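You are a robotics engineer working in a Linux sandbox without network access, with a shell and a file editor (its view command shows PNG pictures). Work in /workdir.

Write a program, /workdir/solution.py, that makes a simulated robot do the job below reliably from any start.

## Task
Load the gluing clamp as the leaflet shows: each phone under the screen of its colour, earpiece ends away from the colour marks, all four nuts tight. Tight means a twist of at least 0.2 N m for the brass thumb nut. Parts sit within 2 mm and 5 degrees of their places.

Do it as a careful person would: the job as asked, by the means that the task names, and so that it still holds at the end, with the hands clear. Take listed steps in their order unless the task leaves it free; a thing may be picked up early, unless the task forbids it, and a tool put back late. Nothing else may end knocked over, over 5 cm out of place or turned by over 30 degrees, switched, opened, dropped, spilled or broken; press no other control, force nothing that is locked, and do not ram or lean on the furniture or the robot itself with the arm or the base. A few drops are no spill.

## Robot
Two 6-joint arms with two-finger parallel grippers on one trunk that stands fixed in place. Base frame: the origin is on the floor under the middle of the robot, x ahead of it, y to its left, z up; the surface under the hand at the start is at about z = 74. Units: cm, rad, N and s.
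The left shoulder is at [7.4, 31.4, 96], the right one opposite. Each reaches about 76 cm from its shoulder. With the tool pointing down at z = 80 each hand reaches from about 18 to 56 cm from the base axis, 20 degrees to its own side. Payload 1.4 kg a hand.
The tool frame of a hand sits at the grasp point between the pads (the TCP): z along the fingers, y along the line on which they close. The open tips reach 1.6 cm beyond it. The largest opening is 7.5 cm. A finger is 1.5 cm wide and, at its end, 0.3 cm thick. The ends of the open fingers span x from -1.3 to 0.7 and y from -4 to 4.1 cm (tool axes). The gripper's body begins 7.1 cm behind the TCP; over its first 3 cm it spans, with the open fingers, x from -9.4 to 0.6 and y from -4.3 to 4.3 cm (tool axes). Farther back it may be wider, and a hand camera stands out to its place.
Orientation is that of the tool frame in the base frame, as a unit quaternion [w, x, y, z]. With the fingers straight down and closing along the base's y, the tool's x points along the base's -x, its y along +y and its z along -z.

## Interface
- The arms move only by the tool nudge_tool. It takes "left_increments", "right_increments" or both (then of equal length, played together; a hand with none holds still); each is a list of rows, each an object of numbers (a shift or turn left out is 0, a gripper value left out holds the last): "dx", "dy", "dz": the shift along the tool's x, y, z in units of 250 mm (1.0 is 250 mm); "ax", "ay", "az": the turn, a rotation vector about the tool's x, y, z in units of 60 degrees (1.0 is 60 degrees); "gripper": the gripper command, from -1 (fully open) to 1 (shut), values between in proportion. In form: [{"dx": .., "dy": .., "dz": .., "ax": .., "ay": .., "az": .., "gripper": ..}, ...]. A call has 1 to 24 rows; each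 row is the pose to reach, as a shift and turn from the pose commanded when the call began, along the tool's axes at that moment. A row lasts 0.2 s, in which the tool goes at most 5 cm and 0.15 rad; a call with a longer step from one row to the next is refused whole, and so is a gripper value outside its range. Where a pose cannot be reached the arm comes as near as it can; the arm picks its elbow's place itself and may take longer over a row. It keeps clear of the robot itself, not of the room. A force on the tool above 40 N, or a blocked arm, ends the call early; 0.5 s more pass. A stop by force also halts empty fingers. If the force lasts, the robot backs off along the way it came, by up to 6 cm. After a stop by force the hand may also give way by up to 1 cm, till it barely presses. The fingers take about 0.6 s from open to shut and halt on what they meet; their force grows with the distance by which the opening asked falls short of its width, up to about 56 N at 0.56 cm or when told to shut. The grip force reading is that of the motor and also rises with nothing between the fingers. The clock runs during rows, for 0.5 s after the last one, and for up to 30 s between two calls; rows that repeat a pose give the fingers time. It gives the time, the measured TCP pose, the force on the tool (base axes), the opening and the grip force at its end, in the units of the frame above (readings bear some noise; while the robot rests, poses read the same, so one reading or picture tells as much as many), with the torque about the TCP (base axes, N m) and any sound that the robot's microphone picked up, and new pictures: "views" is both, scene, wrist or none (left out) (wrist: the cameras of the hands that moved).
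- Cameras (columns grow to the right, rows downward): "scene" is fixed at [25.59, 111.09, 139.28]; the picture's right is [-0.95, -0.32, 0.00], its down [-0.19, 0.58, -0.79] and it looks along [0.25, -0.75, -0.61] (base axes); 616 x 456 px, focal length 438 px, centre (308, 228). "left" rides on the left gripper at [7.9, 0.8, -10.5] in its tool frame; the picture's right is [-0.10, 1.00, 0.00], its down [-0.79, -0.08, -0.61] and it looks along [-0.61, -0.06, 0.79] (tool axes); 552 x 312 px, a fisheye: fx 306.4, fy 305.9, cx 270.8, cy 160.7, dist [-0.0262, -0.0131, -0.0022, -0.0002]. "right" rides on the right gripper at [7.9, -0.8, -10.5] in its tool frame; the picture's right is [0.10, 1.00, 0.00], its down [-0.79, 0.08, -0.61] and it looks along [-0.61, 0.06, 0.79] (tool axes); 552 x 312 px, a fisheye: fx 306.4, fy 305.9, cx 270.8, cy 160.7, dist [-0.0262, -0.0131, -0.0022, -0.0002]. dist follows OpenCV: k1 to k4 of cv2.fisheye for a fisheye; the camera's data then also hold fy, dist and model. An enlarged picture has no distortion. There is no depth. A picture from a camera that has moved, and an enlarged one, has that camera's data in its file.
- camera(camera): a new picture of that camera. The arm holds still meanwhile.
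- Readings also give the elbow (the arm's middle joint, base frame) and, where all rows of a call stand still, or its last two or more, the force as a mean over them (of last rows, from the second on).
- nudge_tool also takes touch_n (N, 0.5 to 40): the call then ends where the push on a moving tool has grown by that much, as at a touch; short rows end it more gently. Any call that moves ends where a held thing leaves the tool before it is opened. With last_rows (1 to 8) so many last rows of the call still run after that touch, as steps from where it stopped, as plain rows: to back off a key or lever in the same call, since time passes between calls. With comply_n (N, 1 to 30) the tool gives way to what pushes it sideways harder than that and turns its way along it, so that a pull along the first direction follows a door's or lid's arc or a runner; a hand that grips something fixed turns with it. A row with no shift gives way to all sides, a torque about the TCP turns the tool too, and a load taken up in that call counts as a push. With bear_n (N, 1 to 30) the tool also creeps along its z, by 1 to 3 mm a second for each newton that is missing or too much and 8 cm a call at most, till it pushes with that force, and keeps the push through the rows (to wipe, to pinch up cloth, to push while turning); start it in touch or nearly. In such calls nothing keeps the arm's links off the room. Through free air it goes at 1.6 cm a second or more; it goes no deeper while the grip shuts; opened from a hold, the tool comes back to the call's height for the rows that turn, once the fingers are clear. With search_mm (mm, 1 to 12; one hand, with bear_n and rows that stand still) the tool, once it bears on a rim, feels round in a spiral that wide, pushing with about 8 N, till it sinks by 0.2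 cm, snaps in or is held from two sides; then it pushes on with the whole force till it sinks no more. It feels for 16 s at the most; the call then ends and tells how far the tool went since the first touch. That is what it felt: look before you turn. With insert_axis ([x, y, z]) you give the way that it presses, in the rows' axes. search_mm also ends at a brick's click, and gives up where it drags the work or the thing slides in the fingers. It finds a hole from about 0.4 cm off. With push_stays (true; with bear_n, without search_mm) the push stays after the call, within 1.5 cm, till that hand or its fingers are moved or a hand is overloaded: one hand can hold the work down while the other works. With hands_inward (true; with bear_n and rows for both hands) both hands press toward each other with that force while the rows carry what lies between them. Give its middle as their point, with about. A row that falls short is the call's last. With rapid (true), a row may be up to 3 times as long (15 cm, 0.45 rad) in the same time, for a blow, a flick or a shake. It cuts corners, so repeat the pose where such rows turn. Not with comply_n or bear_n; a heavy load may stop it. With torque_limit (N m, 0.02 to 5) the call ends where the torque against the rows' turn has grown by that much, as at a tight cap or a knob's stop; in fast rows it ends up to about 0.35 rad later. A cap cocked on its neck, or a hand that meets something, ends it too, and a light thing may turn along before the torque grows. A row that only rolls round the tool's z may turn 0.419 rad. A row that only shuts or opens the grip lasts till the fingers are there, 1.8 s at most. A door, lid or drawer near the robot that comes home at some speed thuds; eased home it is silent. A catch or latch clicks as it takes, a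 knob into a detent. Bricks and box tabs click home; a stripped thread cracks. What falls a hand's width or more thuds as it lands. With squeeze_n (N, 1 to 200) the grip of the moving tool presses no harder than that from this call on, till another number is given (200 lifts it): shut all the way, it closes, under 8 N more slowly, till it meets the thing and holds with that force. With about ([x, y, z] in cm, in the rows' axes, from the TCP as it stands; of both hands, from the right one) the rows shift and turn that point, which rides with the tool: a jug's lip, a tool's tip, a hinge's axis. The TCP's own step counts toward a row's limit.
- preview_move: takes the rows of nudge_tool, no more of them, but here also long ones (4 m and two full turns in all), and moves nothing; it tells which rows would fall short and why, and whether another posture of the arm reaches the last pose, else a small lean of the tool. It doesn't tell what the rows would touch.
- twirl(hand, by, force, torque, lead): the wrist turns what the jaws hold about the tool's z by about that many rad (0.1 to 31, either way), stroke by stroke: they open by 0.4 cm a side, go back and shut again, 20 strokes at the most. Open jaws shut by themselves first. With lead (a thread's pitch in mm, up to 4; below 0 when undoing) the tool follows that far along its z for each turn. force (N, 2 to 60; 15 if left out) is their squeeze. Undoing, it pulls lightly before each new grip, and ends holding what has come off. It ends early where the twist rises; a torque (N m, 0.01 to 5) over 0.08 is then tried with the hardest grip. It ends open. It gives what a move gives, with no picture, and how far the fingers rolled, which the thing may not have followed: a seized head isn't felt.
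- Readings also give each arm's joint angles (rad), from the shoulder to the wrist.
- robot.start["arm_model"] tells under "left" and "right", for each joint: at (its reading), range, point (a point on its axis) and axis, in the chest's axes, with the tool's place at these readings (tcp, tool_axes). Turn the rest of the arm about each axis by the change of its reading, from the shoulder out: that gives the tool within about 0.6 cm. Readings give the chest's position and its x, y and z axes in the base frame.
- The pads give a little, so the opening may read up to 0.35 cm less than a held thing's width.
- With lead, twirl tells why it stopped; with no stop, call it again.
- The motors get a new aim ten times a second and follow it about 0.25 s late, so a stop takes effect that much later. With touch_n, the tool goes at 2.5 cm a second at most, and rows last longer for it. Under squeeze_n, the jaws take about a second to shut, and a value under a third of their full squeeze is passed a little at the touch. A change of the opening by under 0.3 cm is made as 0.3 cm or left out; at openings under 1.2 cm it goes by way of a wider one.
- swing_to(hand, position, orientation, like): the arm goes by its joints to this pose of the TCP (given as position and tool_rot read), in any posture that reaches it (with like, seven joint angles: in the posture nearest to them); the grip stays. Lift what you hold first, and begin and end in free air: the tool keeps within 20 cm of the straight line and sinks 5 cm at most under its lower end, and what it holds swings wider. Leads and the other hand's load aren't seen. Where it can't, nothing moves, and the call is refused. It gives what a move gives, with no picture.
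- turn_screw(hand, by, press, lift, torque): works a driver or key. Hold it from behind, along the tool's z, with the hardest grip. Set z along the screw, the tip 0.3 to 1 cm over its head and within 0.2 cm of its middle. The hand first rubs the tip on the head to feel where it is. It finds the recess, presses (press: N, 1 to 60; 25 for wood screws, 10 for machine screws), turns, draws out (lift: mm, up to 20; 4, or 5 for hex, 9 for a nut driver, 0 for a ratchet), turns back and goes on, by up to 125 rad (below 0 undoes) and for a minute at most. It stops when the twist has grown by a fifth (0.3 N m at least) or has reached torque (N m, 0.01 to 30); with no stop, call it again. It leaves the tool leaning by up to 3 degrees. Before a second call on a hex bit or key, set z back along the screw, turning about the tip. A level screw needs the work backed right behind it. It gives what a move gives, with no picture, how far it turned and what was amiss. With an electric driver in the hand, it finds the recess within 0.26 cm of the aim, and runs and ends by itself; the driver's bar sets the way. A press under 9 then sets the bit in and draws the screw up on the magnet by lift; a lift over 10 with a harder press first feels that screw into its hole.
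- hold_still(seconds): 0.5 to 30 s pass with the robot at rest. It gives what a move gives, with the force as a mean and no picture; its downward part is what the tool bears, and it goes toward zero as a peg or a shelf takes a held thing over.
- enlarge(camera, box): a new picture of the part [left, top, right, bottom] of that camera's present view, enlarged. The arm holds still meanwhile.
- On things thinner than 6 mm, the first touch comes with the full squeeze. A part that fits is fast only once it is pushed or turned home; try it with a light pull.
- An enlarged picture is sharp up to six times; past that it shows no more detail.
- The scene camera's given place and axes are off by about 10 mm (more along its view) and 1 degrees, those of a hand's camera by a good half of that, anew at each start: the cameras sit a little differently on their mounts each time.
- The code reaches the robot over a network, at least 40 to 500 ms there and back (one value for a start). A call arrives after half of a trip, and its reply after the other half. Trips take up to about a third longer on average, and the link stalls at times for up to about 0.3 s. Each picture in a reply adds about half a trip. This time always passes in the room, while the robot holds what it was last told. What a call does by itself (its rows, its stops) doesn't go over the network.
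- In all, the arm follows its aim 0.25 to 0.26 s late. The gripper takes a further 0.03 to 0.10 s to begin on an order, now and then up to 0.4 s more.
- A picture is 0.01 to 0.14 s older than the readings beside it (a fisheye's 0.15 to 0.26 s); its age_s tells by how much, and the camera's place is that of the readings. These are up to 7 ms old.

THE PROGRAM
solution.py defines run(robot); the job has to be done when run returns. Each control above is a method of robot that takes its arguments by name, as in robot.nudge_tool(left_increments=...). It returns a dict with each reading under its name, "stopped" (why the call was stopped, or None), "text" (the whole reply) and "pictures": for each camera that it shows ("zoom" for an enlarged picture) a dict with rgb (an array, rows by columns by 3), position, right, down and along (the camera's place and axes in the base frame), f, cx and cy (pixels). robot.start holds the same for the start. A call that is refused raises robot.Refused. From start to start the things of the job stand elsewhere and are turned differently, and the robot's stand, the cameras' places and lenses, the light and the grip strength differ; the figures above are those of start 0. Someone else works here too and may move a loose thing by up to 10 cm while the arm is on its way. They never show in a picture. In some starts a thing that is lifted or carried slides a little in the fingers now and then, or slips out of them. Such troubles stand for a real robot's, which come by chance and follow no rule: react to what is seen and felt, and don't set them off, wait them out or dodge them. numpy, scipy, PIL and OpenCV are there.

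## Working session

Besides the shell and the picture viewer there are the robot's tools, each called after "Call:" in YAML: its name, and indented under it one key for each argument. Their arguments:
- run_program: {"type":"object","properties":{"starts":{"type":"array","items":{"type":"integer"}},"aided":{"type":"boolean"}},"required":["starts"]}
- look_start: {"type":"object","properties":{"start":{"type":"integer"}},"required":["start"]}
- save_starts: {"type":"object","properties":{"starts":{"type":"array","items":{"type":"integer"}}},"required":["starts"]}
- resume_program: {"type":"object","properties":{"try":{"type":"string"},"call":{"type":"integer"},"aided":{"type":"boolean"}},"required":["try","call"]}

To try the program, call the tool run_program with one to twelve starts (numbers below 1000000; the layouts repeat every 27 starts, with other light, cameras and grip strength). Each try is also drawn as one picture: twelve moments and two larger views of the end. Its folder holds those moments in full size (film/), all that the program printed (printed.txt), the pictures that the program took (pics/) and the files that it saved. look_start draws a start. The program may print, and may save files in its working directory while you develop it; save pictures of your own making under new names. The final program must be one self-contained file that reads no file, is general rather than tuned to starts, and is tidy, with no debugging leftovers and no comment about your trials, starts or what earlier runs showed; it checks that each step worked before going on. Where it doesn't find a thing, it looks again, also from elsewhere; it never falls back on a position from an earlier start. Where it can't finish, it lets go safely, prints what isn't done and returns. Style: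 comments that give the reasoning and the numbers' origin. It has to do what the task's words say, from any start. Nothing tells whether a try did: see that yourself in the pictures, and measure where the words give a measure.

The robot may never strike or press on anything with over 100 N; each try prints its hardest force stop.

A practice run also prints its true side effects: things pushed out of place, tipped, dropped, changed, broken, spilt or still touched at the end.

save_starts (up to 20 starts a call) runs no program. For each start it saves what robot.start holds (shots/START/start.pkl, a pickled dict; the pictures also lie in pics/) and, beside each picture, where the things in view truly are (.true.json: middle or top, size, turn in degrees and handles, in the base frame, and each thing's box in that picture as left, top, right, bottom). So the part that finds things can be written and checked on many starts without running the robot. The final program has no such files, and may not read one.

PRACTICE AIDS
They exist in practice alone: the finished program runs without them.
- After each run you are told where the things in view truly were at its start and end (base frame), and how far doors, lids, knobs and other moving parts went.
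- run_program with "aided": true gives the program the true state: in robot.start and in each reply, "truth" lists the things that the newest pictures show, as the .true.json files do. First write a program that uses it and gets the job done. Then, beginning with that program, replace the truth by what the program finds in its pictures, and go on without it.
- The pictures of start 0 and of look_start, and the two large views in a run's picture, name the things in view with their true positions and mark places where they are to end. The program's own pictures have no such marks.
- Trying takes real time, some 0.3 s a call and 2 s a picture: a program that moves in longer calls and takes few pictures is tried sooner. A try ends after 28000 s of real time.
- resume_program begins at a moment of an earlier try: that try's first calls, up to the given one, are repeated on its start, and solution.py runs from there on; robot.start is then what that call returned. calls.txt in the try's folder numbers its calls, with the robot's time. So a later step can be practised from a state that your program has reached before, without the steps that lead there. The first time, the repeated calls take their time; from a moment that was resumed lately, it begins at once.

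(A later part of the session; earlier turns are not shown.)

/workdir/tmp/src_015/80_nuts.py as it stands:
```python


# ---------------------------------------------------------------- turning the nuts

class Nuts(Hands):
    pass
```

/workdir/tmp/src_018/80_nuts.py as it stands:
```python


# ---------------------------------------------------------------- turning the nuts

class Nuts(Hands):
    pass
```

```bash
cd /workdir && cat src/70_hands.py
```

```text
# ---------------------------------------------------------------- moving the parts

SQUEEZE = {'phone': 20, 'screen': 12, 'pad': 6, 'platen': 20, 'bar': 50, 'nut': 20}
CLOSE_UP = (115, 0, 427, 312)  # the square of the fisheye's picture round the fingers
TILTS = np.array([0, 8, 16, 23, 29, 34, 39]) * DEG  # beyond these the camera sees a flat part almost edge on
STEEP_TILTS = np.r_[TILTS, 43 * DEG, 47 * DEG]  # at 53 degrees it would be as low as the fingertips


def cost_of(way):
    return way[0]


def pinch(depth, along, yaw, tilt):
    """The tool's pose in a part's frame, with the tips that far under its top face and ahead of its middle."""
    return shift(z=-depth) @ turn(z=yaw) @ shift(along) @ tool_axes(0, tilt) @ shift(*-TIP)


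def nut_pinch(depth, yaw, tilt):
    """The pads reach 1.3 cm ahead of the tips when upright, and less the more they tilt.

    Tilted back, as for a nut that has tipped over, the hand swings about the middle of the nut's rim.
    """
    ahead = max(tilt, 0)
    return flat(0, 0, -0.45, yaw) @ turn(y=ahead - tilt) @ pinch(depth - 0.45, -0.55 + 0.6 * ahead, 0, ahead)


@lru_cache
def pinches(shape):
    """Ways to hold a part across its width, each with a cost, cheapest first."""
    if shape is NUT:
        ways = [(tilt ** 2, nut_pinch(1.1, yaw, tilt))
                for tilt in np.r_[STEEP_TILTS, np.arange(-60, 0, 10) * DEG] for yaw in np.arange(0, 360, 15) * DEG]
    elif shape is BAR:
        # Tilted, and held toward its far end, a bar shows the hole in that end between the fingers.
        ways = [(((tilt - 0.28) / 0.15) ** 2 + ((along - 3) / 2) ** 2, pinch(0.9, along, yaw, tilt))
                for tilt in TILTS[2:5] for along in range(1, 5) for yaw in (0, np.pi)]
    else:
        # A hold a little short of the middle lets the camera see both ends.
        ways = [((tilt / 0.5) ** 2 + ((along + 1.3 - tilt) / 2.4) ** 2, pinch(shape.thick, along, yaw, tilt))
                for tilt in TILTS for along in np.arange(-4.3, 4.3, 0.5) for yaw in (0, np.pi)]
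    return sorted(ways, key=cost_of)


@lru_cache
def shoves(shape):
    """Ways to push a part over the mat: the fingertips' way, and the part's pose after each cm, in its frame.

    The part slides along the force, and turns by the force's moment over the square of its friction's
    mean lever. Within 0.4 rad of a side's normal the fingers do not slip.
    """
    (a, b), ways = shape.half, []
    spots = [((a, 1), (1, 0)), ((a, 0), (1, 0)), ((a - 1.2, b), (0, 1)), ((a - 3, b), (0, 1)), ((0, b), (0, 1))]
    for point, normal in {(tuple(np.multiply(p, s)), tuple(np.multiply(n, s))) for p, n in spots for s in CORNERS}:
        point, normal = np.r_[point, 0], np.r_[normal, 0]
        for aside in (-0.4, 0, 0.4):
            force = -rot((0, 0, aside)) @ normal
            spin = np.cross(point, force) / (0.65 * norm(shape.half)) ** 2
            step = flat(*np.r_[force, spin[2]] / norm(force + np.cross(spin, point)))
            poses = [np.linalg.matrix_power(step, n) for n in (0, *range(11))]
            ways.append(([point + 1.3 * normal] + [apply(T, point + 0.25 * normal) for T in poses[1:]], poses))
    return ways


def slips(shape, held, tipped):
    """Poses in the tool frame that a held part may have slid to, or also sunk or tipped to."""
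    up = unit(held[:3, 2] * (1, 0, 1))
    along = np.cross((0, 1, 0), up)
    centred = pose(held[:3, 3] * (1, 0, 1), rot(np.cross(held[:3, 2], up)) @ held[:3, :3])
    pivot, most = (apply(centred, (0, 0, -0.45)), 0.5) if shape is NUT else (TIP, 0.25)
    changes = [(0, 0), (0.4, 0), (-0.4, 0)] + [(0, share * most) for share in (-1, -0.7, -0.35, 0.35, 0.7, 1)]
    return [shift(*pivot) @ turn(y=tip) @ shift(*u * along + w * up - pivot) @ centred
            for u in (-1.2, -0.6, -0.25, 0, 0.25, 0.6, 1.2) for w, tip in (changes if tipped else changes[:1])]


def rolled(T, angle):
    """A bar's holes take the studs' tips even when it is rolled, which gains 0.45 cm of reach a degree."""
    return T @ shift(z=-0.75) @ turn(x=angle) @ shift(z=0.75)


def span(shape):
    """The usual opening to go round a part: there is little room for the wide ones beside the studs."""
    return 2 * shape.half[1] + {NUT: 2.4, BAR: 1.6}.get(shape, 0.9)


def aside(shape, miss):
    """The level part of a miss in the bed's axes. A bar's place along its length is seen much less well."""
    return norm(miss[:2] * (1, 0.4 if shape is BAR else 1))


class Hands(Bench):
    """Picks parts up and lays them down."""

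    def __init__(self, robot):
        super().__init__(robot)
        self.load = None  # the arm, the thing in its hand and where that lay
        self.attempt, self.failed = None, []  # the tool's pose in the step at hand, and in those that went wrong

    def pose_cost(self, arm, T, opening, obstacles):
        """How awkward a tool pose is; infinite where it is out of reach or runs into something."""
        slack = arm.slack(arm.solve(lifted(T, 1)))
        room = min(obstacles.room(T, opening), arm.headroom(T, opening)) if slack > 0 else -1
        if room < -0.15:
            return np.inf
        # Poses like those that failed are shunned, so that the same failure is not met for ever.
        shunned = sum(np.exp(-norm(gap(T, other) / np.repeat((1.5, 0.25), 3)) ** 2) for other in self.failed)
        return 3 * ramp(room, 0.7, -0.15) ** 2 + 1.5 * ramp(slack, 0.3, 0) ** 2 + 2 * shunned

    def endings(self, arm, shape, goal, hold):
        """Poses that serve as well as the goal, each with a cost."""
        if shape is NUT:
            # Let go on the mat with a lean of up to 0.5 rad, a nut falls upright; the hand then tilts less.
            hand, on_mat = hold @ turn(y=np.pi), goal[2, 3] < self.level + 5
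            tilt = np.arcsin(hand[2, 0])
            lean = np.clip(tilt, -0.55, TILTS[-1] if on_mat else np.pi) - tilt
            upright = flat(*goal[:3, 3], arm.bearing(goal[:3, 3]))
            return [(abs(by) / 2 + abs(lean), upright @ turn(z=by) @ turn(y=-lean) @ turn(z=-heading(hand)))
                    for by in (0, -0.7, 0.7, -1.4, 1.4) if on_mat or not lean]
        rolls = np.arange(-10, 11) * DEG if shape is BAR else [0]
        return [((roll / 0.06) ** 2, rolled(goal @ turn(z=yaw), roll))
                for yaw in np.arange(0, 2 * np.pi, shape.period) for roll in sorted(rolls, key=abs)]

    def best_hold(self, arm, thing, start, goal):
        """The cheapest (cost, hold, end pose) to take a thing from a pose, or from anywhere, to another; or None."""
        shape, obstacles, best = thing.shape, self.obstacles(thing), (np.inf,)
        for cost, hold in pinches(shape):
            if cost > best[0]:
                break
            if start is not None:
                ground = apply(start, shape.solids[0].vertices)[:, 2].min() - 0.5 * (shape is NUT)
                if apply(start @ hold, fingertips(span(shape)))[:, 2].min() < max(ground, self.level - 0.1) - 0.3:
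                    continue
                cost += self.pose_cost(arm, start @ hold, span(shape), obstacles)
                if shape is NUT:
                    # The hand should follow a tipped nut only half way, and close along its level diameter.
                    cost += (np.pi - slope(start @ hold)) ** 2 + ((start @ hold)[2, 1] / 0.3) ** 2
            for extra, T in self.endings(arm, shape, goal, hold):
                if cost + extra < best[0]:
                    total = cost + extra + self.pose_cost(arm, T @ hold, span(shape), obstacles)
                    best = min(best, (total, hold, T), key=cost_of)
        return best if best[0] < np.inf else None

    def opening_for(self, thing, T):
        """The opening with the least risk that a finger comes down on the part's edge, or on a neighbour."""
        width, obstacles = 2 * thing.shape.half[1], self.obstacles(thing)
        return min(np.arange(min(span(thing.shape) + 0.6, 7.5), width + 0.75, -0.3).round(1),
                   key=lambda opening: np.exp((width - opening) / 0.6) + np.exp(-obstacles.room(T, opening) / 0.3))

    def approach(self, arm, thing, hold):
        """Looks at a thing from over the hold. False where it lies too differently for the plan."""
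        planned, back, self.attempt = thing.T, min(1, thing.shape.half[0] / 6), thing.T @ hold
        opening = self.opening_for(thing, self.attempt)
        self.travel(arm, arm.within_reach(lifted(planned @ hold @ shift(back, 0, -1.5), 3)), opening=opening)
        picture, room = arm.look(), min(self.obstacles(thing).room(self.attempt, opening), 0.7)
        if not self.spot(picture, thing, 13):
            self.attempt = None
            self.lose(thing)
            raise Trouble(f'the {thing.shape.name} was not where it had been seen')
        if thing.misses:
            # A finger may have met a neighbour that lies nearer than it seemed from afar.
            self.spot_round(picture, thing)
            note('room', room, self.obstacles(thing).room(thing.T @ hold, opening), opening)  # dev
            if self.obstacles(thing).room(thing.T @ hold, opening) < room - 0.25:
                return False
        d = gap(planned, thing.T)
        return norm(d[:3]) < 1.2 and norm(d[3:]) < (0.25 if thing.shape is NUT else 0.12)

    def stacked(self, thing):
        """Whether a thing lies on a wider one, which fingertips that reach past it would pinch instead."""
        return thing.shape.kind in ('screen', 'pad') and self.bed.covers(thing.T[:3, 3])

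    def unsettle(self, thing):
        """Doubts the part under a thing, so that it is laid bare and checked again."""
        under = [t for t in self.things if t.seat is not None and t.covers(thing.T[:3, 3])]
        if under:
            note('UNSETTLE', thing.shape.name)  # dev
            max(under, key=lambda t: t.T[2, 3]).seat = None

    def offset(self, arm, thing, hold):
        """Looks at the thing between the open fingers, and tells how far these are from the hold."""
        before = thing.T
        if not self.spot(arm.look(CLOSE_UP), thing, 1.5) or norm(gap(before, thing.T)[3:]) > 0.25:
            raise Trouble(f'the {thing.shape.name} does not lie between the fingers as planned')
        return (arm.T @ inv(hold) - thing.T)[:3, 3]

    def down_to_part(self, arm, thing, hold):
        """Lowers the open fingers round a flat part; returns their height over the hold."""
        back = inv(hold)
        arm.line_up(back, thing.T, thing.shape.thick + 1.0, 0.4)
        self.offset(arm, thing, hold)
        arm.line_up(back, thing.T, thing.shape.thick + 1.0, 0.12)
        # Beside a stand or a stack, nothing stops the tips at the right depth, and they overshoot by 0.3 cm.
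        aloft = apply(thing.T @ hold, TIP)[2] > self.level + 0.65
        arm.lower((arm.T @ back - thing.T)[2, 3] - 0.2 * aloft - 0.15 * self.stacked(thing))
        return self.offset(arm, thing, hold)[2]

    def down_to_nut(self, arm, nut, hold):
        """The same, but straight down: near the arm's base the shoulder's arc would take a finger through a nut."""
        drift = np.zeros(3)
        for _ in range(3):
            arm.go(arm.within_reach(lifted(nut.T @ hold, 2.4)), speed=1.5)
            self.offset(arm, nut, hold)
            arm.go(shift(*-drift) @ nut.T @ hold, speed=0.7)
            miss = self.offset(arm, nut, hold)
            note('  down to nut', miss)  # dev
            if norm(miss[:2]) < 0.5:
                return miss[2]
            # The same move misses in the same way.
            drift[:2] += 0.7 * miss[:2]
        raise Trouble('the fingers do not get round a nut')

    def pick(self, arm, thing, hold):
        shape, self.attempt = thing.shape, thing.T @ hold
        hold = lifted(hold, 0.4 * shape.thick * self.stacked(thing))
        thing.misses += 1
        height = (self.down_to_nut if shape is NUT else self.down_to_part)(arm, thing, hold)
        for _ in range(3):
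            # More than the 10 N that friction may feign means that a finger stands on something.
            if height > 0.3 * shape.thick and arm.reply[arm.side + '_ft_force'][2] < 10:
                arm.lower_further(height)
                height = self.offset(arm, thing, hold)[2]
        note('before grip', slope(hold) / DEG, gap(thing.T @ hold, arm.T))  # dev
        if height > 0.65 * shape.thick:
            raise Trouble(f'the fingers did not get down beside the {shape.name}')
        low = arm.T
        arm.relax()
        # Near full stretch the elbow may slip by a degree as the push ends, and lift the tips over the part.
        if (arm.T - low)[2, 3] + min(height, 0) > 0.25:
            arm.lower((arm.T - low)[2, 3])
        arm.grip(0, SQUEEZE[shape.kind])
        note('gripped', arm.opening, arm.reply[arm.side + '_grip_force'], gap(thing.T @ hold, arm.T))  # dev
        # In the grip a pad is 0.2 cm narrower than at rest, and than the narrowest screen.
        if shape is PAD and self.stacked(thing) and arm.opening > 2 * shape.half[1] - 0.08:
            self.unsettle(thing)
            raise Trouble('the fingers met the screen under a pad')
        if not self.holds(arm, shape):
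            raise Trouble(f'the fingers missed the {shape.name}')
        self.load, thing.held, thing.misses = (arm, thing, thing.T), inv(arm.T) @ thing.T, 0
        thing.held[1, 3] = 0
        self.withdraw(arm, 2.5)
        self.spot_held(arm, arm.look(CLOSE_UP), thing, 0.3)

    @staticmethod
    def holds(arm, shape):
        """The opening reads up to 0.35 cm less than a held thing's width, and foam gives more."""
        return -(0.9 if shape is PAD else 0.45) < arm.opening - 2 * shape.half[1] < 0.2

    def spot_held(self, arm, picture, thing, reach=0.1, needed=True):
        """Refreshes the pose in the hand: a part may slide along the fingers or tip between them."""
        if not self.holds(arm, thing.shape):
            raise Trouble(f'the {thing.shape.name} has left the fingers')
        shape = make_pad(arm.opening + 0.03) if thing.shape is PAD else thing.shape
        thing.T, trust = arm.T @ thing.held, (0.3, 0.3, 0.05, 0.03)
        seen = picture.sight(shape, thing.T, reach, trust)

        def score(sighting):
            # What is held lies midway between the fingers.
            return sighting.share - 0.5 * max(0, abs(apply(inv(arm.T), sighting.T[:3, 3])[1]) - 0.25)
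        # A bar's long edges fit wherever it has slid to.
        if score(seen) < 0.75 or shape is BAR:
            tries = [picture.sight(shape, arm.T @ T, 0.3, trust) for T in slips(shape, thing.held, score(seen) < 0.75)]
            # A pose that hides the edges which do not fit is no better for that.
            other = max((s for s in tries if s.count > 0.9 * seen.count), key=score, default=seen)
            seen = other if score(other) > score(seen) + 0.05 else seen
        note('  held', seen.share, seen.colour, seen.count, gap(thing.T, seen.T), np.sqrt(np.diag(seen.spread))[:3])  # dev
        shown(picture, thing.shape, seen)  # dev
        if seen.share > 0.5:
            thing.T, thing.held = seen.T, inv(arm.T) @ seen.T
        elif needed:
            raise Trouble(f'the {shape.name} is not made out in the fingers')

    def carry(self, arm, thing, goal):
        """As low as clears everything, and by a lane before the bed, so that a slip does no harm."""
        held = thing.held
        start, obstacles = arm.T @ held, self.obstacles(thing)
        (_, a, _), (_, b, _) = (apply(inv(self.bed.T), T[:3, 3]) for T in (start, goal))
        lane = []
        if thing.shape not in (BAR, NUT) and abs(b) < 16 < abs(a):
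            lane = [apply(self.bed.T, (u, v, 0))[:2] for u, v in ((-14, np.sign(a) * 21), (-14, b / 2), (-5, 0.7 * b))]
        here, there, top = start[:2, 3], goal[:2, 3], max(start[2, 3], goal[2, 3] + 2.3)
        routes = [[(*p, z) for p in (here, *lane, there)] for z in top + np.arange(0, 8, 1.5)]
        if thing.shape is NUT and top > start[2, 3] + 4:
            # From high up a nut could bounce off the table, so it rises only just before the bed.
            foot, low = apply(self.bed.T, (-13, b, 0))[:2], start[2, 3] + 0.5
            routes.insert(0, [(*here, low), (*foot, low), (*foot, top), (*there, top)])
        for first, *rest in routes:
            stops = [pose(first, start[:3, :3]), *(pose(p, goal[:3, :3]) for p in rest), lifted(goal, 2.3)]
            stops = [arm.within_reach(T @ inv(held)) for T in stops]
            way = [arm.true(q) for q in arm.rows_through(stops, 1.5)]
            if all(thing.shape.solids[0].clearance(apply(inv(T @ held), obstacles.points)).min() > 0.9
                   and obstacles.room(T, round(arm.opening, 1)) > 0.1 for T in way):
                break
        note('carry at', first[2], rest[-1][2])  # dev
        try:
            arm.go(*stops)
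        finally:
            thing.T = arm.T @ held

    def release(self, arm, thing):
        arm.grip(span(thing.shape))
        self.load = None

    @staticmethod
    def withdraw(arm, height=4):
        arm.go(arm.within_reach(lifted(arm.T, height)), speed=1.5)

    def set_down(self, arm, thing, goal):
        """Lays the held thing down where a few millimetres do not matter."""
        self.carry(arm, thing, goal)
        self.spot_held(arm, arm.look(CLOSE_UP), thing, needed=False)
        arm.line_up(thing.held, goal, 1.0, 0.2)
        arm.lower((arm.T @ thing.held - goal)[2, 3] + 0.15)
        arm.relax()
        thing.T = arm.T @ thing.held
        self.release(arm, thing)
        self.spot(arm.look(CLOSE_UP), thing, 1.5)
        note('set down', gap(goal, thing.T) * [1, 1, 1, 57, 57, 57])  # dev
        self.withdraw(arm)

    def miss(self, arm, thing, end):
        """How far the held thing is from a pose in the bed's frame; both are measured in one picture."""
        picture = arm.look(CLOSE_UP)
        self.spot_held(arm, picture, thing)
        if not (self.spot_bed(picture) or self.spot_bed(arm.look())):
            raise Trouble('the bed is not made out')
        miss = gap(end, inv(self.bed.T) @ thing.T)
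        note('miss', miss * [1, 1, 1, 57, 57, 57])  # dev
        return miss

    def hover(self, arm, thing, end, miss):
        """Lines the held thing up over its place; returns its height over it."""
        for _ in range(3):
            if not arm.line_up(thing.held, self.bed.T @ end, 1.0, 0.05):
                break
            miss = self.miss(arm, thing, end)
        return miss[2]

    def lay(self, arm, thing, end):
        """Lands a flat part, anew till it is within the play of its nest."""
        if thing.shape is PAD:
            # Foam creeps 0.05 cm away from the arm as it is let go.
            end = shift(-0.05) @ end
        miss = self.miss(arm, thing, end)
        if thing.shape.kind == 'screen':
            # Tips that stand out under a screen meet the phone's rim first; it drops the rest.
            end = lifted(end, max(0, -apply(inv(thing.held), TIP)[2] - thing.shape.thick))
        for attempt in range(7):
            arm.lower(self.hover(arm, thing, end, miss))
            miss = self.miss(arm, thing, end)
            if miss[2] > 0.1 and norm(miss[:2]) < 0.2:
                arm.lower_further(0.4)
                miss = self.miss(arm, thing, end)
            low = arm.T
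            arm.ease()
            note('eased', gap(low, arm.T)[:3])  # dev
            if (miss[2] < 0.3 and norm(miss[:2]) < 0.08 + 0.012 * attempt and abs(miss[5]) < 0.02
                    and norm((arm.T - low)[:2, 3]) < 0.15):
                return
        raise Trouble(f'the {thing.shape.name} does not land in its place')

    def work_down(self, arm, thing, end, height, depth):
        """Lowers a bar or a nut to that depth under the studs' tips, with a wiggle wherever it hangs."""
        idle = 0
        while idle < 2:
            before, step = arm.T, min(max(height, 0) + 0.9, height + depth)
            arm.lower(step)
            if (before - arm.T)[2, 3] < step - 0.3 or idle:
                arm.wiggle(0.9 + 0.7 * idle if thing.shape is BAR else 0.6 + 0.3 * idle)
            miss = self.miss(arm, thing, end)
            # One end of a bar may hang while the other goes down; 0.02 rad of its slope is noise.
            last, height = height, miss[2] + (thing.shape is BAR) * STUD_V * max(0, abs(miss[3]) - 0.02)
            if aside(thing.shape, miss) > 0.9:
                break
            if height < 0.3 - depth:
                return height
            idle = idle + 1 if height > min(last, 0) - 0.3 else 0
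        self.withdraw(arm, 1 - miss[2])

    def thread(self, arm, thing, end, seat):
        """Brings a bar or a nut from the studs' tips at `end` down to its seat."""
        depth = (end - seat)[2, 3]
        # The distance from the camera is the least sure, so the studs are felt for to either side of it.
        # A bar's far hole looks 0.2 cm nearer than it is, and a tilted hand that bears on a stud slides ahead.
        steps = np.array([0, 1, -1, 0, 2, -2, 1, -1])
        for offset in 0.25 * steps - 0.2 if thing.shape is BAR else -0.3 * steps[:6] - 0.05:
            ahead = unit((inv(self.bed.T) @ arm.T)[:3, 0] * (-1, -1, 0))
            aim = shift(*offset * ahead) @ end
            miss = self.miss(arm, thing, aim)
            if np.pi - slope(thing.held) > STEEP_TILTS[-1] + 2 * DEG:
                raise Trouble(f'the {thing.shape.name} has tipped in the fingers')
            height = self.hover(arm, thing, aim, miss)
            height = self.work_down(arm, thing, end, height, min(depth, 1.7))
            if height is not None and thing.shape is BAR:
                height = self.work_down(arm, thing, end, height, depth - 0.15)
            if height is not None:
                return arm.relax()
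        raise Trouble(f'the {thing.shape.name} does not go onto its studs')

    def put(self, arm, thing, end, seat):
        """Lands the held thing at `end`, from where it goes to its seat; both are in the bed's frame."""
        self.carry(arm, thing, self.bed.T @ end)
        self.attempt = self.bed.T @ end @ inv(thing.held)
        if thing.shape is BAR:
            # From here the bed may prove a centimetre farther off than planned, which asks for more of a roll.
            self.miss(arm, thing, end)
            ends = [rolled(end, by * DEG) for by in sorted(range(-4, 5), key=abs)]
            end = max((T for T in ends if slope(T) < 11.5 * DEG),
                      key=lambda T: min(arm.slack(arm.solve(lifted(self.bed.T @ T @ inv(thing.held), 1))), 0))
            note('rolled', slope(end) / DEG)  # dev
        if thing.shape in (BAR, NUT):
            self.thread(arm, thing, end, seat)
        else:
            self.lay(arm, thing, end)
        self.release(arm, thing)
        thing.T = self.bed.T @ like(thing.shape, seat, end)
        self.check(arm.look(CLOSE_UP), thing, seat)
        self.withdraw(arm)

    def check(self, picture, thing, seat):
        """Enters a thing as in place or not, as the picture shows it."""
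        shape, thing.seat = thing.shape, None
        seen = self.spot(picture, thing, 1.5)
        # The bed was last measured from nearby, which serves for a nut.
        if not (seen and (self.spot_bed(picture) or shape is NUT)):
            return False
        place = like(shape, inv(self.bed.T) @ thing.T, seat)
        lean, ease, middle = slope(place), min(thing.doubts, 4), seat
        if shape in (BAR, NUT):
            # The studs hold it in place, if only it is down on them.
            side, height, angle, most_lean = (0.5, 0.55, 0.03, 0.06) if shape is BAR else (0.5, 0.35, 0.15, 0.15)
        else:
            # Of the 0.2 cm allowed, 0.05 go to the error of this measure. A second try need not be as good.
            side, height, angle, most_lean = 0.11 + 0.01 * ease, 0.13, 0.035, 0.02 if thing.leans < 2 else 0.035
            if shape not in (PAD, PLATEN):
                # A nest or a phone's lips leave 0.05 cm of play, and a part that rides on them leans by 0.018 rad.
                # The edges of these thin parts look 0.05 cm farther off than they are.
                side, most_lean, middle = 0.12 + 0.02 * ease, 0.012, shift(0.05) @ seat
            # Seen at a slant, height and distance trade off; a thing that lies flat settles that.
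            guess = self.bed.T @ flat(*place[:2, 3], seat[2, 3], heading(place))
            level = picture.sight(shape, guess, 0.3, LEVEL, self.over(thing))
            note('  free', seen.share, level.share, gap(seat, place) * [1, 1, 1, 57, 57, 57])  # dev
            if level.share > seen.share - 0.06:
                place = inv(self.bed.T) @ level.T
        miss = gap(middle, place)
        note('CHECK', shape.name, gap(seat, place) * [1, 1, 1, 57, 57, 57])  # dev
        if aside(shape, miss) < side and abs(miss[2]) < height and abs(miss[5]) < angle and lean < most_lean:
            thing.seat = like(shape, seat, place) if shape in (BAR, NUT) else place
        thing.doubts, thing.leans = thing.doubts + (thing.seat is None), thing.leans + (lean > most_lean)
        if shape in (PAD, PLATEN) and lean > most_lean and thing.leans == 2:
            self.unsettle(thing)
            raise Trouble(f'the {shape.name} does not lie flat')
        return thing.seat is not None

    def topple(self, nut):
        """Tips a nut that stands on its rim over onto its hub: the shut fingertips push near the top of its face."""
        arm, obstacles = self.nearer(nut.T[:3, 3]), self.obstacles(nut)

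        def way(yaw, tilt):
            axes, face = tool_axes(arm.bearing(nut.T[:3, 3]) + yaw, tilt), unit(nut.T[:3, 2] * (1, 1, 0))
            return [pose(nut.T[:3, 3] + 0.6 * UP + ahead * face) @ axes @ shift(*-TIP) for ahead in (2.8, -1.3)]
        cost, *angles = min((max(self.pose_cost(arm, T, 0, obstacles) for T in way(yaw, tilt)) + abs(yaw) + tilt,
                             yaw, tilt) for yaw in (0, -0.7, 0.7, -1.4, 1.4) for tilt in TILTS)
        if cost == np.inf:
            raise Trouble('the hand finds no room to tip a nut over')
        self.attempt = way(*angles)[0]
        self.travel(arm, arm.within_reach(lifted(self.attempt, 4)), opening=7.5)
        self.spot(arm.look(), nut, 1.5)
        note('TOPPLE', nut.T[:3, 3], nut.T[:3, 2], cost, *angles)  # dev
        if slope(nut.T) > 1.2:
            start, end = way(*angles)
            arm.grip(0, SQUEEZE['pad'])
            arm.go(arm.within_reach(lifted(start, 3)), start, end, speed=1.0)
            note('toppled', gap(end, arm.T))  # dev
            self.withdraw(arm)
        self.lose(nut)

    def push(self, arm, thing, way, end):
        """Pushes a thing to `end` with the shut fingertips; the way and the end are in its frame."""
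        planned, self.attempt = thing.T, thing.T @ way[0]
        self.travel(arm, arm.within_reach(lifted(planned @ pose(UP, way[0][:3, :3]), 3.5)), opening=7.5)
        # From here the thing's height is known in this posture's own errors.
        self.spot(arm.look(), thing, 1.5)
        start = flat(*thing.T[:3, 3], heading(thing.T))
        arm.grip(0, SQUEEZE['pad'])
        arm.go(arm.within_reach(lifted(start @ way[0], 3)))
        arm.line_up(inv(way[0]), start, 1.3, 0.2)
        arm.lower((arm.T - start @ way[0])[2, 3] - 0.15)
        note('pressing', arm.reply[arm.side + '_ft_force'], gap(start @ way[0], arm.T))  # dev
        thing.T = start @ end
        rows = [arm.solve(start @ T) for T in way[1:]]
        # A slanted finger would ride up over the part unless it pressed down; the part needs about 1.3 N.
        force = 1.3 * unit((start @ (way[-1] - way[0]))[:3, 3]) - UP
        aims = [aim + arm.strain(q, force) for aim, q in zip(arm.lead(rows)[0], rows)]
        arm.play(np.repeat(aims + aims[-1:], 2, axis=0))
        note('dragged', arm.reply[arm.side + '_ft_force'], gap(start @ way[-1], arm.T))  # dev
        arm.go(start @ way[-2], lifted(start @ way[-2], 3), speed=1.5)
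        note('predicted', gap(start, thing.T) * [1, 1, 1, 57, 57, 57])  # dev
```

```bash
cd /workdir && cat src/80_nuts.py
```

```text
# ---------------------------------------------------------------- the studs and the nuts

NUT_DOWN = PHONE['gold'].thick + SCREEN['gold'].thick + PAD.thick + PLATEN.thick + BAR.thick + NUT.thick
RUN_DOWN = 29  # rad; at a pitch of 0.125 cm, 0.58 of the 0.75 cm from a stud's first thread to the bar
TIGHT = 0.35  # N m: the 0.2 asked, and room for the error of a twist reckoned from the motors
AJAR = 4.6  # the opening between strokes: 1 cm to either side of a nut


class Clamp(Hands):
    """Works the nuts. The far ones are out of reach of an upright hand, so a tilted one swings round the stud."""

    def __init__(self, robot):
        super().__init__(robot)
        self.home = None  # where the bed stood before it was pulled

    def stroke(self, nut, widest):
        """The hand's tilt, and its headings over the widest clockwise stroke that it can make round the nut."""
        arm, obstacles, ways = self.left, self.obstacles(nut), []
        centre = shift(*apply(self.bed.T, (*nut.seat[:2, 3], NUT_DOWN)))
        yaws = arm.bearing(centre[:3, 3]) + np.arange(12, -13, -1) * 0.125
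        for tilt in STEEP_TILTS:
            costs = np.array([self.pose_cost(arm, centre @ nut_pinch(1.15, yaw, tilt), AJAR, obstacles)
                              for yaw in yaws])
            # The steeper the slant, the less well the camera places the nut.
            steepness = (tilt / 0.45) ** 2 + (tilt / 0.7) ** 6
            for i, j in ((i, j) for i in range(25) for j in range(i + 4, min(i + int(widest / 0.125), 24) + 2)):
                cost = costs[i:j].max() + steepness + abs(i + j - 25) / 50 - 4 * np.log(j - i - 1)
                ways.append((cost, tilt, yaws[i:j]))
        cost, tilt, yaws = min(ways, key=cost_of)
        if cost == np.inf:
            raise Trouble('the hand finds no room to turn a nut')
        note('STROKE', nut.seat[:3, 3], cost, tilt / DEG, (yaws[[0, -1]] - arm.bearing(centre[:3, 3])) / DEG)  # dev
        return tilt, yaws

    @staticmethod
    def grasp(nut, tilt, yaw, lower=0.0):
        """The tips reach past the rim, which is 0.9 cm thick, and stay 0.25 over the bar."""
        return shift(*nut.T[:3, 3]) @ nut_pinch(1.15 + lower, yaw, tilt)

    def spot_nut(self, nut):
        if not (self.spot(self.left.look(CLOSE_UP), nut, 1.5) or self.spot(self.left.look(), nut, 3)):
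            # One that has a turn or two of thread cannot have come off.
            if nut.turned < 10:
                self.withdraw(self.left)
                self.lose(nut)
            raise Trouble('a nut is not made out on its stud')

    def straddle(self, nut, tilt, yaw):
        """Lowers the open fingers round a nut."""
        arm, self.attempt = self.left, self.grasp(nut, tilt, yaw)
        self.travel(arm, arm.within_reach(lifted(self.attempt, 3)), opening=AJAR)
        self.spot_nut(nut)
        arm.go(self.grasp(nut, tilt, yaw), speed=1.0)

    def seize(self, nut, tilt, yaw):
        """Shuts the fingers once a picture shows the nut's rim between the pads."""
        arm = self.left
        for attempt in range(7):
            if attempt:
                arm.hop(arm.joints_for(self.grasp(nut, tilt, yaw)))
            self.spot_nut(nut)
            miss, ease = gap(self.grasp(nut, tilt, yaw), arm.T), 0.03 * attempt
            note('  seize', miss[:3])  # dev
            if norm(miss[:2]) < 0.45 + ease and -0.3 < miss[2] < 0.3 + ease:
                arm.grip(0)
                if self.holds(arm, NUT):
                    return
                arm.grip(AJAR)
        raise Trouble('the fingers miss a nut')

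    def swing(self, nut, tilt, yaws, lower=0.0):
        """Swings the hand round a nut; returns the twist against a clockwise turn, the joints' friction included."""
        arm = self.left
        aims, _ = arm.lead([arm.solve(self.grasp(nut, tilt, yaw, lower)) for yaw in yaws])
        with suppress(Short):
            arm.play(aims + aims[-1:] * 2)
        return arm.reply['left_moment'][2]

    def run_down(self, nut):
        """Screws a nut on to just over the bar: one end pressed alone would lever the other up elevenfold."""
        arm, (tilt, yaws) = self.left, self.stroke(nut, 3.0)
        self.straddle(nut, tilt, yaws[0])
        while True:
            self.seize(nut, tilt, yaws[0])
            # Aimed a little low, the hand sets the threads into each other and follows them.
            twist = self.swing(nut, tilt, yaws[1:], 0.1)
            nut.turned += yaws[0] - yaws[-1]
            note('RUN', nut.turned, twist, nut.T[2, 3] - self.bed.T[2, 3], gap(self.grasp(nut, tilt, yaws[-1]), arm.T)[:3], arm.opening)  # dev
            arm.grip(AJAR)
            if nut.turned > RUN_DOWN - 1 or twist > 0.25:
                return self.withdraw(arm, 3)
            self.swing(nut, tilt, yaws[-2::-1])

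    def draw_up(self, nut):
        """Makes one stroke in short steps. Returns the angle at which the nut is tight, infinite if it is not."""
        arm, (tilt, yaws) = self.left, self.stroke(nut, 2.5)
        self.straddle(nut, tilt, yaws[0])
        # A step with open fingers shows what the joints' own friction adds to the reading.
        friction, yaw, twist = self.swing(nut, tilt, yaws[1:2]), yaws[1], 0.0
        self.seize(nut, tilt, yaw)
        log = []  # dev
        while yaw > yaws[-1] and twist < TIGHT:
            # Once the bar bears, the twist grows by up to 3 N m a rad; only a free nut gets longer steps.
            yaw = max(yaws[-1], yaw - (0.22 if twist < 0.12 and yaws[1] - yaw > 0.25 else 0.11))
            twist = self.swing(nut, tilt, [yaw], 0.05) - np.clip(friction, 0.03, 0.15)
            log.append('%.0f:%.2f' % ((yaws[1] - yaw) / DEG, twist))  # dev
        nut.turned, nut.snug = nut.turned + yaws[1] - yaw, nut.snug or twist >= TIGHT
        note('DRAW', nut.seat[:2, 3], nut.turned, friction, *log, gap(self.grasp(nut, tilt, yaw), arm.T)[:3], arm.opening)  # dev
        arm.grip(AJAR)
        self.withdraw(arm, 3)
        return yaws[1] - yaw if twist >= TIGHT else np.inf

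    def draw_round(self, nuts):
        """Draws the nuts up by turns till each has been tight once; returns the most that one had to be turned."""
        angles = []
        for _ in range(20):
            angles += [self.draw_up(nut) for nut in nuts]
            nuts = [nut for nut, angle in zip(nuts, angles[-len(nuts):]) if angle == np.inf]
            if not nuts:
                return max(angles, default=0)
        raise Trouble('the nuts do not get tight')

    def tighten(self):
        """Each nut eases the others, so in the end all must hold in one round."""
        nuts = sorted((t for t in self.things if t.shape is NUT), key=lambda t: (t.seat[0, 3], -t.seat[1, 3]))
        # The near bar is clamped first: worked at a steep slant, the far nuts would shake loose platens astray.
        for pair in (nuts[:2], nuts[2:]):
            for nut in pair:
                if nut.turned < RUN_DOWN - 1:
                    self.run_down(nut)
                    ckpt(self, 'run down')  # dev
            self.draw_round([nut for nut in pair if not nut.snug])
        # The fingers may turn by 0.4 rad before they bear on the knurl.
        if not any(self.draw_round(nuts) < 0.6 for _ in range(8)):
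            raise Trouble('the nuts do not stay tight')

    def pull(self, stud, length):
        """Pinches a stud's tip, given in the bed's frame, and pulls it toward the colour marks."""
        arm, obstacles, way = self.left, self.obstacles(), -length * unit(self.home[:3, 0] * (1, 1, 0))

        def at(hold):
            return shift(*apply(self.bed.T, stud)) @ hold
        holds = [(tilt, nut_pinch(1.25, arm.bearing(apply(self.bed.T, stud)) + aside, tilt))
                 for tilt in STEEP_TILTS for aside in (0, -0.35, 0.35)]
        # The bed sticks and then jumps, the less the stiffer the arm; that is with the hand well tilted.
        cost, hold = min((((tilt / 0.3 - 2.2) ** 2 + self.pose_cost(arm, at(hold), AJAR, obstacles), hold)
                          for tilt, hold in holds), key=cost_of)
        if cost == np.inf:
            raise Trouble('the hand finds no room to pull the bed')
        self.attempt = at(hold)
        self.travel(arm, arm.within_reach(lifted(at(hold), 3)), opening=AJAR)
        for _ in range(2):
            if not (self.spot_bed(arm.look(CLOSE_UP)) or self.spot_bed(arm.look())):
                raise Trouble('the bed is not made out')
            arm.hop(arm.joints_for(at(hold)))
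        arm.grip(0)
        note('PULL', stud, length, 180 - slope(hold) / DEG, gap(at(hold), arm.T)[:3], arm.opening)  # dev
        if arm.opening < 0.25:
            raise Trouble('the fingers missed a stud')
        arm.drag(way)
        # The bed turns about the stud at its other end, more or less.
        other = shift(stud[0], -stud[1])
        self.move_bed(self.bed.T @ other @ turn(z=length / (2 * stud[1])) @ inv(other))
        arm.grip(AJAR)
        self.withdraw(arm, 3)

    def draw_bed(self, length):
        """Walks the bed about that many cm nearer, and turns it by 8 degrees toward the arm.

        Pulled at one end, it slides under half the force.
        """
        studs = np.array([(-STUD_U, side * STUD_V, STUD_TOP) for side in (1, -1)])
        for _ in range(7):
            # It is always measured from the same place, so that the arm's errors drop out.
            view = self.view_of(apply(self.bed.T if self.home is None else self.home, (-4, 0, 2)), 24, 0)
            if not any(map(self.spot_bed, self.tour(*view))):
                raise Trouble('the bed is not made out')
            self.home = self.bed.T if self.home is None else self.home
            lags = (length + 1.9, length - 1.9) + (apply(inv(self.home) @ self.bed.T, studs) - studs)[:, 0]
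            note('LAGS', lags, gap(self.home, self.bed.T) * [1, 1, 1, 57, 57, 57])  # dev
            # One more jump could take it 2 cm farther.
            if lags.mean() < 0.8:
                return
            self.pull(studs[lags.argmax()], min(lags.max() + 0.5, 2 * lags.mean(), 4))
```

```bash
cd /workdir && cat src/90_job.py && cat tools/ed.py tools/build.sh tools/n.sh
```

```text
# ---------------------------------------------------------------- the job

def leaflet():
    """The leaflet's steps: for each, the parts with their seats in the bed's frame."""
    steps, w = [], 0.0
    for shapes in (PHONE, SCREEN, dict.fromkeys(COLOURS, PAD), dict.fromkeys(COLOURS, PLATEN)):
        w += shapes['gold'].thick
        steps.append([(shapes[colour], shift(0, NEST_V[colour], w)) for colour in COLOURS])
    steps.append([(BAR, flat(side * STUD_U, 0, w + BAR.thick, np.pi / 2)) for side in (-1, 1)])
    # A nut drops 0.8 cm over a stud's tip before the threads meet.
    steps.append([(NUT, shift(su * STUD_U, sv * STUD_V, STUD_TOP + NUT.thick - 0.8)) for su, sv in CORNERS[::-1]])
    return steps


STEPS = leaflet()
SEATS = [seat for step in STEPS for seat in step]


class Job(Clamp):
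    """Decides what to do next from where the things are, so that a mishap is mended like any other state."""

    drawn = 0.0  # how far the bed has been pulled nearer

    def seated(self, shape, seat):
        return next((t for t in self.things
                     if t.shape is shape and t.seat is not None and norm((t.seat - seat)[:2, 3]) < 1), None)

    def next_step(self):
        """The number of the first step that is not done, and its free seats."""
        for number, step in enumerate(STEPS):
            free = [(shape, seat) for shape, seat in step if not self.seated(shape, seat)]
            if free:
                return number, free
        return len(STEPS), []

    def stray(self):
        """The topmost of the things that lie on the bed but not in their place."""
        return max((t for t in self.things if t.seat is None and self.bed.covers(t.T[:3, 3])),
                   key=lambda t: t.T[2, 3], default=None)

    def seat_for(self, thing, seats):
        return min((seat for shape, seat in seats if shape is thing.shape),
                   key=lambda seat: norm((self.bed.T @ seat - thing.T)[:2, 3]))

    def landing(self, shape, seat):
        """Where the hand has to bring a part: bars and nuts to the studs' tips."""
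        return self.bed.T @ (lifted(seat, STUD_TOP + shape.thick - seat[2, 3]) if shape in (BAR, NUT) else seat)

    def clear(self, thing, T, margin):
        """Whether the thing would have that much room all round if it lay at T."""
        points = self.obstacles(thing).points
        return not Thing(thing.shape, T).covers(points[points[:, 2] > T[2, 3] - thing.shape.thick + 0.3], margin).any()

    def free_spots(self, thing):
        """Poses, in groups by preference, to lay a thing down for a new hold: on a bare stand or on the mat."""
        shape = thing.shape
        yaws = np.arange(0, shape.period or 0.1, np.pi / 6)
        if shape not in (BAR, NUT):
            yield [lifted(stand.T, shape.thick) @ turn(z=yaw) for stand in self.stands
                   for yaw in yaws if abs(np.sin(yaw)) < 0.6]
        # Before the bed, beside it, farther out, and last in any gap of the mat.
        for us, vs in (((-13.5,), (0, 9, -9)), ((-14, -8, -3, 1), (20, -20)), ((-14, -8, -3), (25, -25, 31, -31)),
                       (range(-21, 0, 3), range(-36, 37, 3))):
            yield [self.bed.T @ flat(u, v, shape.thick - BED.thick, yaw) for u in us for v in vs for yaw in yaws]

    def relay(self, thing, seat):
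        """The cheapest (cost, arm, hold, spot) to a spot from which the left arm can finish, or None."""
        best, goal = (np.inf,), self.landing(thing.shape, seat)
        arms = [arm for arm in self.arms if self.best_hold(arm, thing, thing.T, thing.T)]
        least = self.best_hold(self.left, thing, None, goal) if arms else None
        for group, spots in enumerate(self.free_spots(thing) if least else ()):
            for spot in spots:
                onward = self.clear(thing, spot, 1.5) and self.best_hold(self.left, thing, spot, goal)
                for arm in arms if onward and onward[0] < best[0] else ():
                    way = self.best_hold(arm, thing, thing.T, spot)
                    if way and way[0] + onward[0] < best[0]:
                        best = way[0] + onward[0], arm, *way[1:]
            if best[0] < least[0] + (4 if group < 3 else 8):
                break
        return best if best[0] < np.inf else None

    def rake(self, thing):
        """The best (arm, way, end) to push a thing toward where it can be pinched with ease, or None."""
        arm, obstacles = self.nearer(thing.T[:3, 3]), self.obstacles(thing)
        start = flat(*thing.T[:3, 3], heading(thing.T))

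        def tool(point, tilt, roll):
            point = apply(start, point - (0, 0, thing.shape.thick - 0.2))
            return pose(point) @ tool_axes(arm.bearing(point), tilt) @ turn(z=roll) @ shift(*-TIP)

        def awkwardness(T):
            # Where there is no hold yet, the nearer the wrist of a tilted one comes, the better.
            wrists = [apply(T @ pinch(0, -3, yaw, TILTS[-1]), -arm.chain.hand) for yaw in (0, np.pi)]
            beyond = norm((wrists - arm.chain.base)[:, :2]).min() - 53
            hold = self.best_hold(arm, thing, T, T) if beyond < 1 else None
            return min(hold[0], 12) if hold else 14 + max(beyond, 0)
        now, best = awkwardness(start), (np.inf, None)
        for points, poses in shoves(thing.shape):
            # Rolled by a quarter turn, the hand can tilt more and reach 5 cm farther.
            _, sideways, _ = (inv(tool(points[0], 0, 0)) @ start)[:3, :3] @ (points[1] - points[0])
            rolled = [(tilt * DEG, np.copysign(np.pi / 2, sideways)) for tilt in (43, 49, 55)]
            for tilt, roll in [(tilt, 0) for tilt in STEEP_TILTS[2:-1]] + rolled:
                way = [tool(point, tilt, roll) for point in points]
                costs = [self.pose_cost(arm, T, 0, obstacles) for T in way]
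                if max(costs[:5]) < 1.5:
                    break
            # A push that is no pull toward the arm may go wrong and take the thing out of reach for good.
            risk = 3 * (1 - unit((way[-1] - way[0])[:2, 3]) @ unit((arm.chain.base - way[0][:3, 3])[:2]))
            for n in range(1, len(way)):
                end = start @ poses[n]
                if max(costs[:n + 1]) == np.inf or not self.clear(thing, end, min(0.8, 0.3 * n - 0.9)):
                    break
                if n % 2 and n > 1:
                    cost = awkwardness(end) + 0.1 * n + 0.2 * max(costs[:n + 1])
                    if cost < now and cost + risk < best[0]:
                        best = cost + risk, (arm, [inv(start) @ T for T in way[:n + 1]], poses[n])
        return best[1]

    def approach(self, arm, thing, hold):
        """A thing that the fingers keep missing for want of room is pushed to where there is more instead."""
        cramped = thing.misses > 1 and self.obstacles(thing).room(thing.T @ hold, span(thing.shape)) < 0.4
        way = cramped and not self.bed.covers(thing.T[:3, 3]) and self.rake(thing)
        if way:
            thing.misses = 1
            self.shove(thing, *way)
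        return not way and super().approach(arm, thing, hold)

    def place(self, thing, seat, hold, end):
        note('PLAN', thing.shape.name, thing.T[:3, 3], 'to', seat[:3, 3], 'hold', hold[:3, 3], 180 - slope(hold) / DEG, 'roll', slope(end) / DEG)  # dev
        end = inv(self.bed.T) @ end
        # A close look may show that a thing on the bed is in its place after all.
        if self.approach(self.left, thing, hold) and not (
                self.bed.covers(thing.T[:3, 3]) and self.check(self.left.look(CLOSE_UP), thing, seat)):
            self.take(self.left, thing, hold)
            self.put(self.left, thing, end, seat)

    def move(self, thing, arm, hold, spot):
        note('RELAY', arm.side, thing.shape.name, thing.T[:3, 3], 'to', spot[:3, 3], heading(spot) / DEG, 'hold', hold[:3, 3], 180 - slope(hold) / DEG)  # dev
        if self.approach(arm, thing, hold):
            self.take(arm, thing, hold)
            self.set_down(arm, thing, spot)

    def shove(self, thing, arm, way, end):
        note('RAKE', arm.side, thing.shape.name, thing.T[:3, 3], heading(thing.T) / DEG, 'by', gap(thing.T, thing.T @ end) * [1, 1, 1, 57, 57, 57], 'from', apply(way[0], TIP), len(way) - 1, 180 - slope(way[0]) / DEG)  # dev
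        planned = thing.T
        self.look_at(thing)
        if norm(gap(planned, thing.T) * (1, 1, 0, 0, 0, 6)) < 1.2:
            self.push(arm, thing, way, end)
            self.look_at(thing)
            if norm((thing.T - planned)[:2, 3]) < 0.25 * norm(end[:2, 3]):
                raise Trouble(f'the {thing.shape.name} does not slide')

    def keep_bed(self, known):
        """The bed's pose from the postures in which it is loaded serves better than one from aside, if they agree."""
        self.move_bed(known if norm((self.bed.T - known)[:3, 3]) < 1.2 and slope(known) < 0.06 else self.bed.T)

    def fell_home(self, seat):
        """Whether a bar that is lost or astray lies in this seat after all, where it may be out of reach."""
        things, known, stray, bar = self.things, self.bed.T, self.stray(), Thing(BAR, self.bed.T @ seat)
        self.things, bar.seat = [t for t in things if t is not stray or t.shape is not BAR] + [bar], seat
        pictures = self.tour(*self.view_of(apply(known, (-1, 0, 2)), 22, self.random.uniform(-20, 20)))
        seen = pictures and self.spot_bed(pictures[0]) and pictures[0].sight(BAR, bar.T, 0.3, LEVEL)
        found = seen and seen.share > 0.65 and seen.colour > 0.3 and norm((seen.T - bar.T)[:2, 3]) < 0.4
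        note('FELL HOME', found, seen and (seen.share, seen.colour))  # dev
        self.things = self.things if found else things
        self.keep_bed(known)
        return found

    def bring_bed_near(self, shape, seat):
        """Pulls the bed, within the 5 cm allowed, if the last bar's place asks for a roll of over 8 degrees."""
        way = self.best_hold(self.left, Thing(shape, None), None, self.landing(shape, seat))
        note('far bar', way and way[0], way and slope(way[2]) / DEG)  # dev
        length = 3.8 if not way else 2.2 if slope(way[2]) > 8.5 * DEG else 0
        if length <= self.drawn:
            return False
        self.draw_bed(length)
        self.drawn = length
        return True

    def next_things(self, free):
        """The things to deal with next, each with its seat, nearest first."""
        wanted = [t for t in self.things if t.seat is None and any(t.shape is shape for shape, _ in free)]
        # What lies loose on the bed is in the way, and goes first.
        stray = self.stray()
        if stray:
            return [(stray, self.seat_for(stray, free if stray in wanted else SEATS))]
        return [(t, next(seat for shape, seat in free if shape is t.shape))
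                for t in sorted(wanted, key=lambda t: norm((t.T - self.bed.T)[:2, 3]))]

    def advance(self, free):
        """Brings one thing to its seat, or else nearer to it."""
        shapes, pairs = [shape for shape, _ in free], self.next_things(free)
        if BAR in shapes and (self.stray() or self.missing([BAR])) and any(self.fell_home(seat) for _, seat in free):
            return
        for thing, _ in pairs:
            if thing.shape is NUT and slope(thing.T) > 1.2:
                return self.topple(thing)
        if shapes == [BAR] and not self.stray() and self.bring_bed_near(*free[0]):
            return
        ways = [(self.best_hold(self.left, t, t.T, self.landing(t.shape, seat)), t, seat)
                for t, seat in pairs if t.shape in shapes]
        # The bar that lies nearer to the bed goes first, to leave room for a pull; what was missed goes last.
        direct = min(((way[0] + 2 * rank * (t.shape is BAR), t, seat, *way[1:])
                      for rank, (way, t, seat) in enumerate(ways) if way),
                     key=lambda way: way[0] + 2 * way[1].misses, default=(np.inf,))
        note('direct cost', direct[0])  # dev
        # An awkward hold is riskier than a second pick.
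        for thing, seat in pairs if direct[0] > 2.5 else ():
            way = self.relay(thing, seat)
            if way and way[0] < direct[0] - 1:
                return self.move(thing, *way[1:])
        if direct[0] < np.inf:
            return self.place(*direct[1:])
        if self.missing(shapes):
            self.search(shapes)
            if self.missing(shapes):
                raise Trouble(f'a {shapes[0].kind} is not found')
            return
        for thing, seat in pairs:
            if not thing.followed:
                # From afar it may have been seen wrongly.
                thing.followed = True
                return self.lose(thing)
            way = not self.bed.covers(thing.T[:3, 3]) and self.rake(thing)
            if way:
                return self.shove(thing, *way)
            thing.followed = False
        raise Trouble(f'no hold is found for the {pairs[0][0].shape.name}')

    def take(self, arm, thing, hold):
        """Picks a thing up; a screen leaves its stand behind as an obstacle."""
        self.pick(arm, thing, hold)
        stand = Thing(STAND, lifted(self.load[2], -thing.shape.thick))
        if (thing.shape.kind == 'screen' and abs(self.load[2][2, 3] - self.level - thing.shape.top) < 0.4
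                and not any(stand.overlaps(other) for other in self.stands)):
            self.stands.append(stand)

    def recover(self):
        """Frees the hands: what is still held goes back to where it lay, what has fallen is looked for."""
        if self.load:
            arm, thing, place = self.load
            try:
                if self.holds(arm, thing.shape):
                    self.withdraw(arm, 2)
                    if thing.shape is NUT:
                        place = min(self.endings(arm, NUT, place, inv(thing.held)), key=cost_of, default=(0, place))[1]
                    self.set_down(arm, thing, place)
            except Trouble as trouble:
                print('While laying it back:', trouble)
        for arm in self.arms:
            with suppress(Trouble):
                if arm.T[2, 3] < self.level + 11:
                    arm.grip(min(arm.opening + 1.2, 7.5))
                    self.withdraw(arm, self.level + 12 - arm.T[2, 3])
        if self.load:
            thing, self.load = self.load[1], None
            self.lose(thing)

    def out_of_place(self, things, yaw):
        """Those of the things that a view of the bed from that many degrees aside does not show in their seats."""
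        # A bar leaves so little of a platen's edges in view that its place is good only to 0.3 cm.
        least, play = (0.25, 0.45) if any(t.shape is BAR and t.seat is not None for t in self.things) else (0.4, 0.25)
        known, off = self.bed.T, []
        for picture in self.tour(*self.view_of(apply(known, (-1, 0, 2)), 22, yaw)):
            for thing in things if self.spot_bed(picture) else ():
                seen = picture.sight(thing.shape, thing.T, 0.3, LEVEL, self.over(thing))
                miss = gap(thing.T, seen.T)
                note('INSPECT', thing.shape.name, seen.share, seen.colour, seen.cover, seen.count, miss * [1, 1, 1, 57, 57, 57])  # dev
                shown(picture, thing.shape, seen)  # dev
                if seen.cover > 0.35 and (seen.share < least or norm(miss[:2]) > play or abs(miss[5]) > 0.05):
                    off.append(thing)
        self.keep_bed(known)
        return off

    def inspect(self):
        """Looks over the stacks' tops. What three views show out of place loses its seat, and gets a close look."""
        off = [thing for thing in self.things if thing.seat is not None and thing.shape not in (BAR, NUT)
               and not any(t.covers(thing.T[:3, 3], 1) and (t.T - thing.T)[2, 3] > 0.1 for t in self.things)]
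        for yaw in (0, 25, -20):
            off = off and self.out_of_place(off, yaw)
        for thing in self.things:
            # Bars and nuts have to come off before anything under them.
            if thing in off or off and thing.shape in (BAR, NUT):
                thing.seat = None

    def work(self):
        """Goes on till every part is in its seat and the nuts are tight."""
        furthest, doubt, failures = 0, False, 0
        for _ in range(140):
            number, free = self.next_step()
            ckpt(self, number)  # dev
            if number == STOP: return  # dev
            if number > furthest:
                furthest, doubt, failures, self.failed = number, True, 0, []
            try:
                self.attempt = None
                if doubt and not self.stray() and not any(thing.turned for thing in self.things):
                    doubt = False
                    self.inspect()
                elif free:
                    self.advance(free)
                else:
                    return self.tighten()
            except Trouble as trouble:
                failures, doubt = failures + 1, True
                note('TROUBLE', trouble)  # dev
                if failures > MOST: raise  # dev
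                if failures > 15:
                    raise
                print('Trying again:', trouble)
                self.failed += [self.attempt] * (self.attempt is not None)
                self.recover()
        raise Trouble('the work does not get on')

    def leave(self):
        """Lets go of everything and takes the hands away."""
        with suppress(Trouble):
            self.recover()
        for arm in self.arms:
            with suppress(Trouble):
                self.park(arm)


def run(robot):
    job = Job(robot)
    try:
        job.survey()
        job.work()
        print('The clamp is loaded and all four nuts are tight.')
    except Trouble as trouble:
        left = [shape.name for shape, seat in SEATS if not job.seated(shape, seat)]
        print(f'Not done: {trouble}. Not in place: {", ".join(left) or "nothing"}; the nuts are not all tight.')
    finally:
        job.leave()
def P(n):
    import glob
    return glob.glob(f'/workdir/src/{n}*.py')[0] if isinstance(n,int) else n
def sub(path, old, new):
    path=P(path); s=open(path).read(); assert s.count(old)==1,(path,old[:60],s.count(old)); open(path,'w').write(s.replace(old,new))
def cut(path, a, b, new):
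    path=P(path); s=open(path).read(); assert s.count(a)==1,(path,a[:60],s.count(a)); i=s.index(a); j=s.index(b,i) if b else len(s); open(path,'w').write(s[:i]+new+s[j:])
#!/bin/bash
# [CK=runs/x/ck_N.pkl] build.sh [experiment.py] : dev build;  build.sh final : final build
cd /workdir
if [ "$1" = final ]; then cat src/[0-9]*.py | grep -v '# dev$' > solution.py
else ( cat src/[0-9]*.py; [ -n "$CK" ] && python3 -c "import sys,zlib,base64;print('RESUME =',base64.b64encode(zlib.compress(open(sys.argv[1],'rb').read())))" $CK; cat dev/wrap.py "$@" ) > solution.py; fi
python3 -m py_compile solution.py && wc -l solution.py
#!/bin/bash
# n.sh RUN [from to] : notes without the bulk
f=/workdir/runs/$1/notes.txt
if [ -z "$2" ]; then grep -E "PLAN|RELAY|RAKE|TROUBLE|END|Error|STROKE" $f | cut -c1-${W:-130}
else awk -v a=$2 -v b=$3 '/^\[[0-9]+ [0-9]+\]/{n=substr($1,2)+0} n>=a&&n<=b' $f | grep -vE "${X:-spot\?|pulse|CKPT| go (left|right)}" | cut -c1-${W:-150}; fi
```

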